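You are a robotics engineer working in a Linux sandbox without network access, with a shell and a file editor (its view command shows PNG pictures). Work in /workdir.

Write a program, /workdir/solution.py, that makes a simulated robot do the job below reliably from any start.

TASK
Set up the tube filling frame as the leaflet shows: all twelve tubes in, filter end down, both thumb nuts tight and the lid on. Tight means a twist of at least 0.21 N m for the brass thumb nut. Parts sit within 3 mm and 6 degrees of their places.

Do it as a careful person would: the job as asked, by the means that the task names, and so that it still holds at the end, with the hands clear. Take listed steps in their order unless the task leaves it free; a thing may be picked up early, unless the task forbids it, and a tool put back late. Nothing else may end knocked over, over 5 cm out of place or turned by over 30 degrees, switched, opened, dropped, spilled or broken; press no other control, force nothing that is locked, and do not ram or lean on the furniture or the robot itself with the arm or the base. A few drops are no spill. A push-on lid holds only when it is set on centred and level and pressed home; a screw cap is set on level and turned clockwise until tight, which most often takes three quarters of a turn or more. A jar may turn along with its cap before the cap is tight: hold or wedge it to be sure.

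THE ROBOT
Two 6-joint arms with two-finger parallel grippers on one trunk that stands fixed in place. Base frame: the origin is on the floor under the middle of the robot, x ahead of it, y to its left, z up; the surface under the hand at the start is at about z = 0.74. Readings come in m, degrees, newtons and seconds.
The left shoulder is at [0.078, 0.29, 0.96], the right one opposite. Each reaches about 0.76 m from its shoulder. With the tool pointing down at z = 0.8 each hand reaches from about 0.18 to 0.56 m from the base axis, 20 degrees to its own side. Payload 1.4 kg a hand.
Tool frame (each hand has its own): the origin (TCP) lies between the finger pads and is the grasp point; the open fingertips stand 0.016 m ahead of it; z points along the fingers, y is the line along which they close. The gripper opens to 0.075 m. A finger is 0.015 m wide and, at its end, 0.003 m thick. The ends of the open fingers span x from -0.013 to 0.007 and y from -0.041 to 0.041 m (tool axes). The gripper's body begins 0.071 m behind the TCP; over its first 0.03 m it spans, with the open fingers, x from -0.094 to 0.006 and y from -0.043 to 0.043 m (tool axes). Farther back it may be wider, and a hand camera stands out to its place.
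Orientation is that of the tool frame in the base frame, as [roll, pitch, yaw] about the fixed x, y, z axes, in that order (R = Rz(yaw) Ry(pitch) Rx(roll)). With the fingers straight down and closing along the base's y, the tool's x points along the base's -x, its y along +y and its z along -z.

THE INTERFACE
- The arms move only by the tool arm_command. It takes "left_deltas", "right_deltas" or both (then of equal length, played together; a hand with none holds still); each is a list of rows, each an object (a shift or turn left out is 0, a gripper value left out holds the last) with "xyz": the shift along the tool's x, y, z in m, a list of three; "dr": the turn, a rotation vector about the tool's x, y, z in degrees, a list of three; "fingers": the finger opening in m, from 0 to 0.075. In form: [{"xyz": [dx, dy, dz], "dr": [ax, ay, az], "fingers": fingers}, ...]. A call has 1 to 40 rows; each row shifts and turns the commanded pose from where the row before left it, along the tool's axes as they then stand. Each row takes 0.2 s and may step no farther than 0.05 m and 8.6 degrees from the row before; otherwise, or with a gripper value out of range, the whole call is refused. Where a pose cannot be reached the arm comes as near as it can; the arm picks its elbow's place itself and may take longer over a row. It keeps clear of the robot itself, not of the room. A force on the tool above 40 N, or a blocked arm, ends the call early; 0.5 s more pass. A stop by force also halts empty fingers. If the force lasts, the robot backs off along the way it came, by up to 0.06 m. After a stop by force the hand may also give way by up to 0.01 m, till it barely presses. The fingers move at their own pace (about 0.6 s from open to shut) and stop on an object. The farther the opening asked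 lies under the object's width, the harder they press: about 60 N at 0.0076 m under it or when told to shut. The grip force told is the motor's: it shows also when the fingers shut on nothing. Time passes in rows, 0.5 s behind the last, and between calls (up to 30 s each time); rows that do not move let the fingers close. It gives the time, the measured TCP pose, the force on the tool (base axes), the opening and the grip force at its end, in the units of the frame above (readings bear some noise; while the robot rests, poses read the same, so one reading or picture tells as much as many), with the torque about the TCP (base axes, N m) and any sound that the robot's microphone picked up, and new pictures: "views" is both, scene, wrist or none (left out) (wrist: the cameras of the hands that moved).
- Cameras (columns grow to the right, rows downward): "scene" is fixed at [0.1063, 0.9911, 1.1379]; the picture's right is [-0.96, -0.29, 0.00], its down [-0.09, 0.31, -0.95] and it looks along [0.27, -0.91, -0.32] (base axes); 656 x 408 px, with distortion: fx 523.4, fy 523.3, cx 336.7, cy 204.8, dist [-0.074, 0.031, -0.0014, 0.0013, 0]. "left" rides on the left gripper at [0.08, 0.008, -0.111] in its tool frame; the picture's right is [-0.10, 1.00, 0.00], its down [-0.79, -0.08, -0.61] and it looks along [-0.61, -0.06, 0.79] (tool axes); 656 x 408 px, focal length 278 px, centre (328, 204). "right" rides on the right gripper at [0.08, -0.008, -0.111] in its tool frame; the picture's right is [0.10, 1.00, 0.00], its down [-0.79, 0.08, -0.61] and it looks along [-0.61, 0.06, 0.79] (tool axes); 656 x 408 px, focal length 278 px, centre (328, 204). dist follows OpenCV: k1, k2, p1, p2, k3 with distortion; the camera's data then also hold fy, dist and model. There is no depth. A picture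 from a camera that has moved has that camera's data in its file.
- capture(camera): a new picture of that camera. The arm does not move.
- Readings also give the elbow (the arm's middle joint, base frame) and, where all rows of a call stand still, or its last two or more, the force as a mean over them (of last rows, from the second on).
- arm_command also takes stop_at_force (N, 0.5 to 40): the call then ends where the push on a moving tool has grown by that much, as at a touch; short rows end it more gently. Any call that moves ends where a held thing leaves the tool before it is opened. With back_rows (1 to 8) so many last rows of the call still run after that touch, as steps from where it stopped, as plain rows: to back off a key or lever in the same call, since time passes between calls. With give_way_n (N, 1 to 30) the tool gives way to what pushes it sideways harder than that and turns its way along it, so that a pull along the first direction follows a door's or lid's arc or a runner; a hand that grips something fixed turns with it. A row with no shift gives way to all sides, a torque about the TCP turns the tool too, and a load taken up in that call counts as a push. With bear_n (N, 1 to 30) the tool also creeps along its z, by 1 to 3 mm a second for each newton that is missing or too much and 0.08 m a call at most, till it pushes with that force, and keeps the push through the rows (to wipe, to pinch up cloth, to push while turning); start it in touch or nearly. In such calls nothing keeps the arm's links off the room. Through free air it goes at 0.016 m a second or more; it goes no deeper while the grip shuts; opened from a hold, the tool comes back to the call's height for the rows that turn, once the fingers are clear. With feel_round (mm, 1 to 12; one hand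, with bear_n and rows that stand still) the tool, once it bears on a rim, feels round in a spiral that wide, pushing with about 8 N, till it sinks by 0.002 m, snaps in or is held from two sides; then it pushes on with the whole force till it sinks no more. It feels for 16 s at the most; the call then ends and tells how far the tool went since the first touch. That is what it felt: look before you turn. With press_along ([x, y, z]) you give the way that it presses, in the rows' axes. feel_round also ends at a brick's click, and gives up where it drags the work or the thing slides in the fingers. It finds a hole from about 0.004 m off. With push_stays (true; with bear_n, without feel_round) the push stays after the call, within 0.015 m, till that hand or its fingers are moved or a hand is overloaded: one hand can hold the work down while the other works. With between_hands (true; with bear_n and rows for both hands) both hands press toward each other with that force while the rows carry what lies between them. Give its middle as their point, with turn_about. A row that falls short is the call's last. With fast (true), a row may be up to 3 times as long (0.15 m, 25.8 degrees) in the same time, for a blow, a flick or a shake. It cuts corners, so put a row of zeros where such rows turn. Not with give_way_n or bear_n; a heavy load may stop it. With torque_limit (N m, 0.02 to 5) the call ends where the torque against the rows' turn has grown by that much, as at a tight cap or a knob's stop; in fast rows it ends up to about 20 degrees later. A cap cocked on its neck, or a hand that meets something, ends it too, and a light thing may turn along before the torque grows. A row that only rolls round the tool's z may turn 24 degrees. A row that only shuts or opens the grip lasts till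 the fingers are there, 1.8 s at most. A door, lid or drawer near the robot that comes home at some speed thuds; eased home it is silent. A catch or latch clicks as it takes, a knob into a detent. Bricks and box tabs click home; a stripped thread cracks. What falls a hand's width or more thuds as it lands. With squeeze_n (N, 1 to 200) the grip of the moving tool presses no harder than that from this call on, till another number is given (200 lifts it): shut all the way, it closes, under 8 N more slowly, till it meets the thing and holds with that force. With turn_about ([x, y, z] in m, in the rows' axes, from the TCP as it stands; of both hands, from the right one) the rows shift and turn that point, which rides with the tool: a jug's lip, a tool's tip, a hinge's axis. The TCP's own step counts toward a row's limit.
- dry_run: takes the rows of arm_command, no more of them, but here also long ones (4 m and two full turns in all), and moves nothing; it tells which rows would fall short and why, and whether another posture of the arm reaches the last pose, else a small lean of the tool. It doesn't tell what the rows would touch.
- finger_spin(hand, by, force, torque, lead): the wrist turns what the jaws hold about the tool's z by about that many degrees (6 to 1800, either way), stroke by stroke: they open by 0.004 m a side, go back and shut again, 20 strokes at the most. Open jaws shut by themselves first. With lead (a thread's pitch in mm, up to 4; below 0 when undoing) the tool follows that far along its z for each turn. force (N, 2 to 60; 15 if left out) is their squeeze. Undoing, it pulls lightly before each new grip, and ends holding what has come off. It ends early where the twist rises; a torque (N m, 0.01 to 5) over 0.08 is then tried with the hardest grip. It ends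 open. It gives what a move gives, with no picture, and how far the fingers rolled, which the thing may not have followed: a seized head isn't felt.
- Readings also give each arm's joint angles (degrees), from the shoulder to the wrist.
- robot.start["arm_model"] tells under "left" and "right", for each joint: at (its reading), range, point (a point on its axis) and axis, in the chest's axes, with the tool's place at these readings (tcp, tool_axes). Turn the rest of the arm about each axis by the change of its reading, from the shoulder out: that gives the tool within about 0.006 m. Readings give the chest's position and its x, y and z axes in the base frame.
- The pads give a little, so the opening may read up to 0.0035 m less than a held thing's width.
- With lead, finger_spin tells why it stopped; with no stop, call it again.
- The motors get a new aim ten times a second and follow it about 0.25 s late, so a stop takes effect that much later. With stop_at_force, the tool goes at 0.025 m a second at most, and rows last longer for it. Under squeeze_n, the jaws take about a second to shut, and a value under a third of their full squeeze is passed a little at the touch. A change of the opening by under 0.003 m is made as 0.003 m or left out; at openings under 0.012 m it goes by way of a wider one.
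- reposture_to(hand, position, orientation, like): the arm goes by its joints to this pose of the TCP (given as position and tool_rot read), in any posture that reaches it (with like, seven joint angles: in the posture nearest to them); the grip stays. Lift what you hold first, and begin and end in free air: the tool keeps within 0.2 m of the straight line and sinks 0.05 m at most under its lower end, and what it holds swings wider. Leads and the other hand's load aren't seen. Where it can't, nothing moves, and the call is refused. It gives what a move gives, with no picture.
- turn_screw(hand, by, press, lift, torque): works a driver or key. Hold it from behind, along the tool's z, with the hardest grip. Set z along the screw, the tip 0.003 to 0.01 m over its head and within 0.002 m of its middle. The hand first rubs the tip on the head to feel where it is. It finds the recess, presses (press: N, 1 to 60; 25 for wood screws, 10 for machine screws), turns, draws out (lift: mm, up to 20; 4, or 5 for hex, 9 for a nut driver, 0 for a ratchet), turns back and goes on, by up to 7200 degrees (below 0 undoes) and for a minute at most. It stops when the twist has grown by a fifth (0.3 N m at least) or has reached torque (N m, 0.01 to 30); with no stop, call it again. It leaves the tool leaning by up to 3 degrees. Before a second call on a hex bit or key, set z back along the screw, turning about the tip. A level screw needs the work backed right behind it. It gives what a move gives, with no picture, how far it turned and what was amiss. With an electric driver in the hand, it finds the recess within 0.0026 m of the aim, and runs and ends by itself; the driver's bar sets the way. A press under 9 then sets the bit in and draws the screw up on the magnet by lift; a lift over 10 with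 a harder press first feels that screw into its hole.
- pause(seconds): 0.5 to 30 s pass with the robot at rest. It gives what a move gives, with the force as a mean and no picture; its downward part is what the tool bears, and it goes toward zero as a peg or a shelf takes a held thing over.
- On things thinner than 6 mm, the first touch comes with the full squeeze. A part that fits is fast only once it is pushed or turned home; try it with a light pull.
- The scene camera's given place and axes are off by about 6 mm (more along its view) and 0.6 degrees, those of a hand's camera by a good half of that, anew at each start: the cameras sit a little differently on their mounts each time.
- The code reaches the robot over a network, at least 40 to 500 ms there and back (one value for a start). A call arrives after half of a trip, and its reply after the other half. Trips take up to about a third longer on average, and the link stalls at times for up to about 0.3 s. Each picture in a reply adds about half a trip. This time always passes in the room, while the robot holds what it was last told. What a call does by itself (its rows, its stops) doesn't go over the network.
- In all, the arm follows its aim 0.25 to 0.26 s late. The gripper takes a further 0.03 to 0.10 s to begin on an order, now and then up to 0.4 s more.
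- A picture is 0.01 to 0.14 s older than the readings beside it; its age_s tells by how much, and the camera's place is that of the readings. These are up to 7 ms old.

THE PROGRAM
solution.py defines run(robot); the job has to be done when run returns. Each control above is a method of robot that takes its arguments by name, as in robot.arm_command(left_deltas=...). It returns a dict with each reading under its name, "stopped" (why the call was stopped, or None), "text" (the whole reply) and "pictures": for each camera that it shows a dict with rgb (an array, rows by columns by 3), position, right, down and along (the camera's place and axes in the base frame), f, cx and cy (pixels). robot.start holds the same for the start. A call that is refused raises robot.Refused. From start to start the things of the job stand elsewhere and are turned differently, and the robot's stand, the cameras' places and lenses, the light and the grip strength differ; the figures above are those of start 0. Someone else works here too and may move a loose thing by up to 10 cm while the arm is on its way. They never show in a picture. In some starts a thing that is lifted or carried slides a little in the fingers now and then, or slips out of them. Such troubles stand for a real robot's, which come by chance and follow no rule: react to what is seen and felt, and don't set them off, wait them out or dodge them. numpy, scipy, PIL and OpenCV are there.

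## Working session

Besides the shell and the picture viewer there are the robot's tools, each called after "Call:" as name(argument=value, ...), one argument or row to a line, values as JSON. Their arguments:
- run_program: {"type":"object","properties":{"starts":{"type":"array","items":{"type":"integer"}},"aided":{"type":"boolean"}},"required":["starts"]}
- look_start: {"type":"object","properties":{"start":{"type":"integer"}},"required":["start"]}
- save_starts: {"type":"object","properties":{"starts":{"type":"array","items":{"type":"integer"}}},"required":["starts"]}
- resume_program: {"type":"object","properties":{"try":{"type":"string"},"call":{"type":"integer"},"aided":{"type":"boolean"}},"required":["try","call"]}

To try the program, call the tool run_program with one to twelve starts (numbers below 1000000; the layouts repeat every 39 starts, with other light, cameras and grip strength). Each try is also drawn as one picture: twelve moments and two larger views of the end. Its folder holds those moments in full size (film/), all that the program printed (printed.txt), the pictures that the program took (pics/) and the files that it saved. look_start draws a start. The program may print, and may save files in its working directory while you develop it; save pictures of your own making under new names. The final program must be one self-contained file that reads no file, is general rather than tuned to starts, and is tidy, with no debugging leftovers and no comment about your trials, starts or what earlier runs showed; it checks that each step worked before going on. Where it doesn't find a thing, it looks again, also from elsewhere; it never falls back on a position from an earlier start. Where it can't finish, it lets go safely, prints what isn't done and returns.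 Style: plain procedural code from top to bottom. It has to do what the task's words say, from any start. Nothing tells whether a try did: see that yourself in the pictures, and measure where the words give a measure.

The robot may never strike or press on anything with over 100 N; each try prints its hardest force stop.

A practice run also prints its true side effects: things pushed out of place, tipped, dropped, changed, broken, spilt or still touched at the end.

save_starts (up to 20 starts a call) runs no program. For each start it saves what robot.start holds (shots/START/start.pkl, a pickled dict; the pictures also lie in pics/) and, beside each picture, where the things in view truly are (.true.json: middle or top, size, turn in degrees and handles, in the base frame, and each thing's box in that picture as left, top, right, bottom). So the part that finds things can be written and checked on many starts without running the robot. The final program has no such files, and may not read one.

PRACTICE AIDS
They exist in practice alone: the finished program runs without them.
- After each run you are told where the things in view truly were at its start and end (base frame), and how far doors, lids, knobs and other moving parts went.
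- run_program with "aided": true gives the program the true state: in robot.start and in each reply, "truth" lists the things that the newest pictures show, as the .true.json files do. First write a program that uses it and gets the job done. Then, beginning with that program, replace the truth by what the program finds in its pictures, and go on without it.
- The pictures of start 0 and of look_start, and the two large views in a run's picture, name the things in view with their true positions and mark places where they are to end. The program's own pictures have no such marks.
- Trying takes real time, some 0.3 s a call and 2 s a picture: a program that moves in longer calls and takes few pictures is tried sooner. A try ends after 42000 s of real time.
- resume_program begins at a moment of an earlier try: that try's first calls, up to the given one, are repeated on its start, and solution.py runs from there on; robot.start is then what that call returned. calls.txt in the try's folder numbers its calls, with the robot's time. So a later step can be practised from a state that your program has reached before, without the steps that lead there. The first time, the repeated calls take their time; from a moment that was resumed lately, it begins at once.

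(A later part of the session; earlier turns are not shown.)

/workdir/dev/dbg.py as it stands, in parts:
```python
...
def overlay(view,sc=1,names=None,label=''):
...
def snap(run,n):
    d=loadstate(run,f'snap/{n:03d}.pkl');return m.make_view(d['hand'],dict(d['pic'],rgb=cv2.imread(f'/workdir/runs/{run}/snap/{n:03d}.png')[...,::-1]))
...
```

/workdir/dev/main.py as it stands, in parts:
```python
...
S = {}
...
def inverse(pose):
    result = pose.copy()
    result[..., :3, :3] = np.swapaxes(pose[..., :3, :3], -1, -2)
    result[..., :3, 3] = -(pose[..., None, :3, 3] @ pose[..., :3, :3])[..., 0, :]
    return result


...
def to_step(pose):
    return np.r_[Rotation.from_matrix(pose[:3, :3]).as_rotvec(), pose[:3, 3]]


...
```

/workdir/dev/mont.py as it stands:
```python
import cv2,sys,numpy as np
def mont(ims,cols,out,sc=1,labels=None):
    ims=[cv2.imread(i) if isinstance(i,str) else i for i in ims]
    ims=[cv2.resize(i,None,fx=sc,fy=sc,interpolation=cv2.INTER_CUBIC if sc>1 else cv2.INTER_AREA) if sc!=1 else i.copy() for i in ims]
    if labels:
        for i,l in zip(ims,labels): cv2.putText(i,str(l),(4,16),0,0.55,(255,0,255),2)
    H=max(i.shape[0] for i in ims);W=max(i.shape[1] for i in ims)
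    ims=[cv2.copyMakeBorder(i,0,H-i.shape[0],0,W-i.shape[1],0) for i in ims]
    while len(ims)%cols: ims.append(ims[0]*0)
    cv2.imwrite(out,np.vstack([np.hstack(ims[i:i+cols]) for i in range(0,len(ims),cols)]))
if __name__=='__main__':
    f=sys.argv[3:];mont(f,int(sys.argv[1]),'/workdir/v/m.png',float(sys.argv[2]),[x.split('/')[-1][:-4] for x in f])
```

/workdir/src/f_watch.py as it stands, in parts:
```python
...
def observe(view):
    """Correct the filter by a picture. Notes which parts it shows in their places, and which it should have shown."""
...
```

View /workdir/v/m.png

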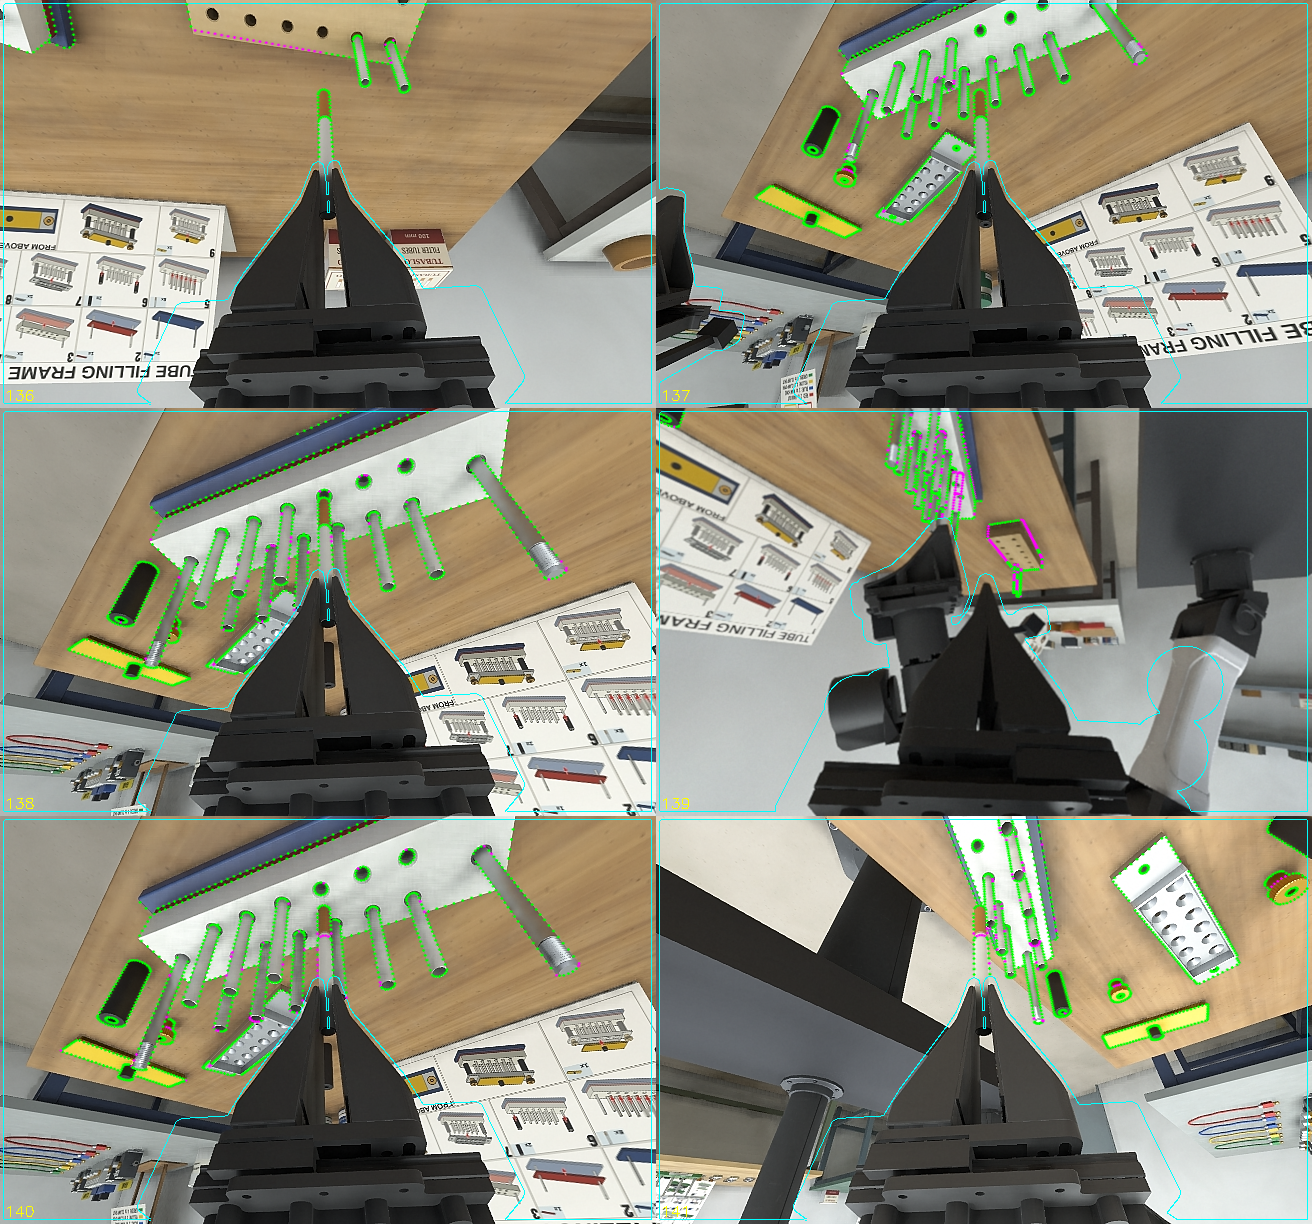

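```bash
cd /workdir/dev; export PYTHONPATH=.:$PYTHONPATH; sed -n 83,190p ../src/f_watch.py; sed -n 256,385p ../src/b_see.py; cat > t108.py <<'E'
from dbg import *
import sys
run,name=sys.argv[1],sys.argv[2];ims=[]
R=m.refit
def refit(view,nm,*a,**k):
    b=view['shares'][nm];r=R(view,nm,*a,**k);print('   refit',nm,b,'->',view['shares'][nm],r);return r
m.refit=refit;m.picture=lambda h:{}
for a in sys.argv[3:]:
    n,*box=map(int,a.split(','));v=snap(run,n);p0=m.S['pose'][name].copy();sc=4
    cut=lambda im:im[box[1]*sc:box[3]*sc,box[0]*sc:box[2]*sc]
    if box: ims+=[cut(overlay(v,sc,names=['lid'])),cut(overlay(v,sc,names=[name]))]
    m.observe(v);p1=m.S['pose'][name];s=m.to_step(m.inverse(p0)@p1)
    print(n,v['hand'],'share',v['shares'][name],'w',v['weights'].get(name),'tip',p0[:3,3],'->',p1[:3,3],'turn',np.degrees(s[:3]))
    if box: ims.append(cut(overlay(v,sc,names=[name])))
if ims: mont(ims,3,'/workdir/v/m.png')
E
python3 t108.py 056_start1127 "tube 7" 136 137 138 139,220,0,340,140 140,280,60,380,200 141 142 143
```

```text
def viewpoint(hand, points, owners, across):
    """A free pose from which this hand's camera has these points near and in plain sight, and its cost.

    It looks across a given direction if it can, and stays where it is unless another place is clearly better.
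    """
    random, maps, count = S["random"], obstacles(), 2200
    centre = points.mean(0)
    yaws = azimuth(hand, shift(*centre)) / DEG + random.uniform(-85, 85, count)
    poses = pointing(0, 0, 0, yaws, random.uniform(-25, 50, count))
    rays = unit(np.c_[random.uniform((-0.8, -0.55), (0.8, -0.12), (count, 2)), np.ones(count)])
    rays *= random.uniform(200, 620, (count, 1))
    poses[:, :3, 3] = centre - apply(poses @ S["mount"][hand], rays[:, None])[:, 0]
    poses[0] = tool(hand)
    cameras, angles = poses @ S["mount"][hand], true_joints(hand, poses)
    local, sights = apply(inverse(cameras), points), centre - cameras[:, :3, 3]
    right, down = (local[..., :2] / np.maximum(local[..., 2:], 1)).transpose(2, 0, 1)
    framed = (abs(right) < 1.1) & (down > -0.68) & (down < np.minimum(0.7 * abs(right) - 0.1, 0.4))
    costs = length(sights) / 100 + 8 * (1 - framed.mean(1)) + pose_costs(hand, poses) + 0.3 * length(angles - angles[0])
    if across is None:
        costs += random.uniform(0, 0.7, count) + 3 * (length(poses[:, :3, 3] - poses[0, :3, 3]) < 30)
    else:
        costs += 5 * (unit(sights) @ unit(across)) ** 2 + (1 if S["failures"] else -0.7) * (np.arange(count) == 0)
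    chosen = np.argsort(costs)[:400]
    chosen = chosen[(costs[chosen] < IMPOSSIBLE) & (arm_gap(hand, angles[chosen]) > 75 - 12 * (chosen == 0))]
    chosen = chosen[(crowding(hand, angles[chosen], hand_points(hand, 0), maps, 2) == 0) | (chosen == 0)][:40]
    centres, found = balls(OTHER[hand], angles_now(OTHER[hand])), [(np.inf, None)]
    for i in chosen:
        sight = np.linspace(cameras[i, :3, 3], points, 15)[:-2]
        covered = (length(sight[:, :, None] - centres) < 0.8 * BALL_RADII).any((0, 2))
        faces = occluders(cameras[i])
        faces = [each[~np.isin(faces[2] // 10, [PARTS.index(name) for name in owners])] for each in faces]
        covered |= hidden(faces, local[i], np.full(len(points), -1))
        found.append((costs[i] + 8 * covered.mean(), poses[i]))
    return min(found, key=lambda each: each[0])


def look_at(points, owners=(), hands=SIDE, across=None):
    """Take a picture of some points with the free hand that sees them better."""
    options = [(*viewpoint(hand, points, owners, across), hand) for hand in hands if not children(hand)]
    _, pose, hand = min(options, key=lambda option: option[0])
    if pose is None:
        raise RuntimeError("no place to look from")
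    return observe(picture(hand) if np.allclose(pose, tool(hand)) else travel(hand, pose, 0, look=True))


def look_at_part(name, hands=SIDE):
    return look_at(apply(where(name), part_points(name)[::11]), family(name), hands)


def forget(name):
    for member in family(name)[::-1]:
        S["last"][member] = where(member)[:3, 3]
        del S["pose"][member], S["parent"][member]
        S["doubted"].discard(member)


def confirm(name):
    """Look at a part, twice if need be. One that doesn't show is given up, unless it carries others."""
    if any(name in look_at_part(name)["shown"] for _ in range(2)):
        return True
    if not children(name):
        forget(name)
    return False


def search(name):
    """Find a part that isn't where it was thought to be: near its last place first, then all over the table."""
    centre, views = where(name)[:3, 3] if name in S["pose"] else S["last"].get(name, TABLE_MIDDLE), []
    support = SEATS[kind(name)][0] if kind(name) in SEATS else None
    for seat in seat_poses(name) if support == "base" or support and seated(support) else ():
        if length(seat[:2, 3] - centre[:2]) < 20:
            set_pose(name, support, seat, spread(0.5, (0.5, 0.5, 2)))
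            if confirm(name):
                return
    for radius in (60, 110, 110, 160, 220, 300, 700, 700, 700, 700, 700, 700):
        spots = GRID[::10, ::10][(S["inland"][::10, ::10] > 0)]
        spots = spots[length(spots[:, :2] - centre[:2]) < max(radius, length(spots[:, :2] - centre[:2]).min() + 60)]
        middle = spots[S["random"].integers(len(spots))] if radius > 150 else spots.mean(0)
        views = views[-5:] + [look_at(spots[length(spots - middle) < 120])]
        if len(views) > 1 and detect(views, name, centre[:2], radius + 60, fallen=True) and confirm(name):
            return
    raise RuntimeError(f"the {kind(name)} is nowhere to be seen")


def locate(name):
    """Make sure of where a part is."""
    if not confirm(name):
        search(name)


def clear_doubts():
    for name in PARTS:
        if name not in S["pose"]:
            search(name)
    for name in standing():
        if name in S["doubted"] and (name != "rack" or children(name)):
            locate(name)


def relative(view, name):
    """A part's pose in the camera's frame, and how that depends on the filter's state."""
    camera, camera_jacobian = true_camera(view)
    pose, jacobian = where_with_jacobian(name)
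    return inverse(camera) @ pose, adjoint(inverse(pose)) @ (jacobian - camera_jacobian)


def coarse_step(view, lines, pose, covariance):
    """The likely shift of a part that lays its outlines best on its colours."""
    line = {key: np.concatenate([each[key] for each in lines]) for key in ("points", "normals", "colour")}
    chosen = np.flatnonzero(line["colour"] != ANY)
    chosen = chosen[::max(1, len(chosen) // 110)]
    if len(chosen) < 6:
        return np.zeros(6)
    points, normals, colour = (line[key][chosen] for key in ("points", "normals", "colour"))
    local = apply(inverse(pose), points)
    motions = np.array([np.cross(axis, local) for axis in np.eye(3)] + [axis + 0 * local for axis in np.eye(3)])
    values, vectors = np.linalg.eigh(covariance)
    factor = vectors * np.sqrt(np.maximum(values, 0))
    motions = (factor.T @ (motions @ pose[:3, :3].T).reshape(6, -1)).astype(np.float32)
    random = np.random.default_rng(0)
    tries = np.r_[np.zeros((1, 6)), random.normal(size=(1500, 6)) * 1.2]
    for width in (0.5, 0.35, 0.22, 0.14, 0.09, 0.05, 0.03):
        pixels = project(view, points + (tries.astype(np.float32) @ motions).reshape(len(tries), -1, 3))
        inside, outside = (view["maps"][(colour, *pixel_index(view, pixels + k * normals))] for k in (-1.6, 1.6))
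        score = np.where(colour == LIGHT, 0.3 + 1.5 * (inside - outside), inside * (1 - 0.7 * outside))
        score = np.where(view["mask"][pixel_index(view, pixels)], 0.35, score).mean(1) - 0.004 * (tries ** 2).sum(1)
        best = tries[np.argsort(-score)[:12]]
        tries = np.r_[best, np.repeat(best, 25, 0) + random.normal(size=(300, 6)) * width]
    return factor @ best[0]


def match(view, name, pose, covariance, step, blockers, reaches):
    """Lay a part's edges on those in the picture. Gives its shift, what that tells, and the share that fits."""
    for reach in reaches:
        line = outline(view, name, pose @ to_pose(step), blockers)
        if line["weight"].sum() < 5:
            return step, None, 0.0
        offsets, found = find_edges(view, line, reach)
        found &= (line["colour"] != ANY) | (reach < 5)
        slopes, errors, start = line["slopes"], offsets, step
        members = line["edge"] == np.unique(line["edge"])[:, None]
        firmness = 1 / (0.2 ** 2 + (0.15 * line["scale"].mean()) ** 2)
        for tolerance in (reach / 2, reach / 3, reach / 4):
            weights = found * line["weight"] / 0.4 ** 2 / (1 + (errors / tolerance) ** 2) ** 2
            sums = (members * weights) @ slopes
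            weighted = slopes.T * weights - (sums.T / (members @ weights + firmness)) @ (members * weights)
            information = weighted @ slopes
            step = covariance @ np.linalg.solve(np.eye(6) + information @ covariance,
                                                weighted @ (offsets + slopes @ start))
            errors = offsets - slopes @ (step - start)
    return step, information, fitting_share(line, found & (abs(errors) < 1.0))


def fitting_share(line, fitting):
    """The share of a part's edges that fit; low also where those fail that hold it against one way of sliding."""
    weights = line["weight"] * np.where(line["colour"] == ANY, 0.5, 1)
    slopes = line["slopes"][:, 2:5] * (1 / 80, 1, 1) / line["scale"][:, None]
    kept, whole = (2 * np.eye(3) + (slopes.T * each) @ slopes for each in (weights * fitting, weights))
    return min(weights @ fitting / weights.sum(), 1.6 * np.linalg.eigvals(np.linalg.solve(whole, kept)).real.min())


def fit(view, name, needed=0.6, search=False):
    """Correct the filter by one part in one picture. Gives the share of its edges that fit, None if it is hidden."""
    camera = true_camera(view)[0]
    pose, jacobian = relative(view, name)
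    covariance = jacobian @ S["cov"] @ jacobian.T
    blockers = occluders(camera)
    line = outline(view, name, pose, blockers)
    view["weights"][name] = line["weight"].sum()
    if view["weights"][name] < 7:
        return None
    step, reaches = np.zeros(6), (3.5, 2.5, 2)
    if name in SIDE:
        reaches = (18, 12, 7, 4, 2.5)
    elif search or np.percentile(((line["slopes"] @ covariance) * line["slopes"]).sum(1), 80) > 1.6 ** 2:
        lines = [outline(view, each, inverse(camera) @ where(each), blockers) for each in family(name)]
        step, reaches = coarse_step(view, lines, pose, covariance), (6, 5, 4, 3, 2)
        blockers = occluders(camera @ pose @ inverse(pose @ to_pose(step)))
    step, information, share = match(view, name, pose, covariance, step, blockers, reaches)
    precision = np.linalg.inv(covariance + 1e-12 * np.eye(6))
    if share < needed or step @ precision @ step > 40:
        return min(share, needed - 0.01)
    cross = S["cov"] @ jacobian.T
    shrink(cross, covariance, information)
    goal = pose @ to_pose(step)
    for _ in range(1 if length(step[3:]) < 2 else 3):
        correct(cross @ precision @ to_step(inverse(relative(view, name)[0]) @ goal))
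    S["fits"][id(view), name] = (goal, information, precision @ step)
    return share


def shrink(cross, covariance, information):
    S["cov"] -= cross @ np.linalg.solve(np.eye(6) + information @ covariance, information) @ cross.T
    S["cov"] = (S["cov"] + S["cov"].T) / 2


def revisit(view):
    """Give the filter the play that the arm had in an earlier picture."""
    age_filter(view["hand"], np.inf)
    S["arms"][ARM_SLOT[view["hand"]]][PLAY] = view["play"]


def solve_afresh(views, prior, play):
    """Run the filter anew over the fits made so far, about its present estimate, to rid it of early mistakes."""
    S["cov"][:] = 0
    S["cov"][:60, :60] = prior["cov"][:60, :60]
    for name in children(None):
        pose = where(name)
        set_pose(name, None, flat(pose[0, 3], pose[1, 3], heading(pose)), on_table(10, 30))
        for child in children(name):
            loosen(child, spread((0.3, 0.3, 1), 0.3))
    change = np.r_[prior["arms"] - S["arms"], np.zeros(6 * len(PARTS))]
    for view in views:
        slot = np.arange(60)[ARM_SLOT[view["hand"]]][PLAY]
        S["arms"][slot] = change[slot] = S["cov"][slot] = S["cov"][:, slot] = 0
        S["cov"][slot, slot] = (play * PLAY_SPREAD) ** 2
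        for name in PARTS:
            if (id(view), name) in S["fits"]:
                goal, information, pull = S["fits"][id(view), name]
                pose, jacobian = relative(view, name)
                cross = S["cov"] @ jacobian.T
                miss = pull + information @ (to_step(inverse(pose) @ goal) - jacobian @ change)
                change += cross @ np.linalg.solve(np.eye(6) + information @ jacobian @ cross, miss)
                shrink(cross, jacobian @ cross, information)
    correct(change)


def remember():
    return {key: S[key].copy() for key in ("arms", "cov", "pose", "parent", "fits")}
136 left share 1.0000000000000002 w 42.68185334206613 tip [23.56 -0.03 86.05] -> [22.2  -0.43 86.15] turn [-0.63  0.1  -0.  ]
137 left share 1.0000000000000002 w 40.62424523983807 tip [22.2  -0.43 86.15] -> [22.2  -0.43 86.13] turn [ 0.03 -0.02 -0.  ]
138 left share 0.9507675379026537 w 40.62485812394553 tip [22.2  -0.43 86.13] -> [22.16 -0.45 86.14] turn [-0.02 -0.01  0.  ]
   refit tube 7 0.59 -> 0.59 False
   refit tube 7 0.59 -> 0.7620621287523914 True
139 right share 0.7620621287523914 w 19.891517551722295 tip [22.16 -0.45 86.14] -> [34.85 -0.39 82.48] turn [1.17 0.3  0.  ]
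140 left share 0.7654054966222298 w 46.620110507021565 tip [34.85 -0.39 82.48] -> [27.7   0.47 66.46] turn [-1.33 -0.65 -0.01]
141 left share 0.8760564217998621 w 39.29889617938437 tip [27.7   0.47 66.46] -> [27.27  0.44 67.91] turn [-0.58  0.14 -0.  ]
142 left share 0.7251822740675491 w 39.192629157639914 tip [27.27  0.44 67.91] -> [27.05  0.49 68.54] turn [-0.24  0.05 -0.  ]
143 left share 0.754410820351592 w 39.14672034209624 tip [27.05  0.49 68.54] -> [26.91  0.55 69.07] turn [-0.39  0.11 -0.  ]
```

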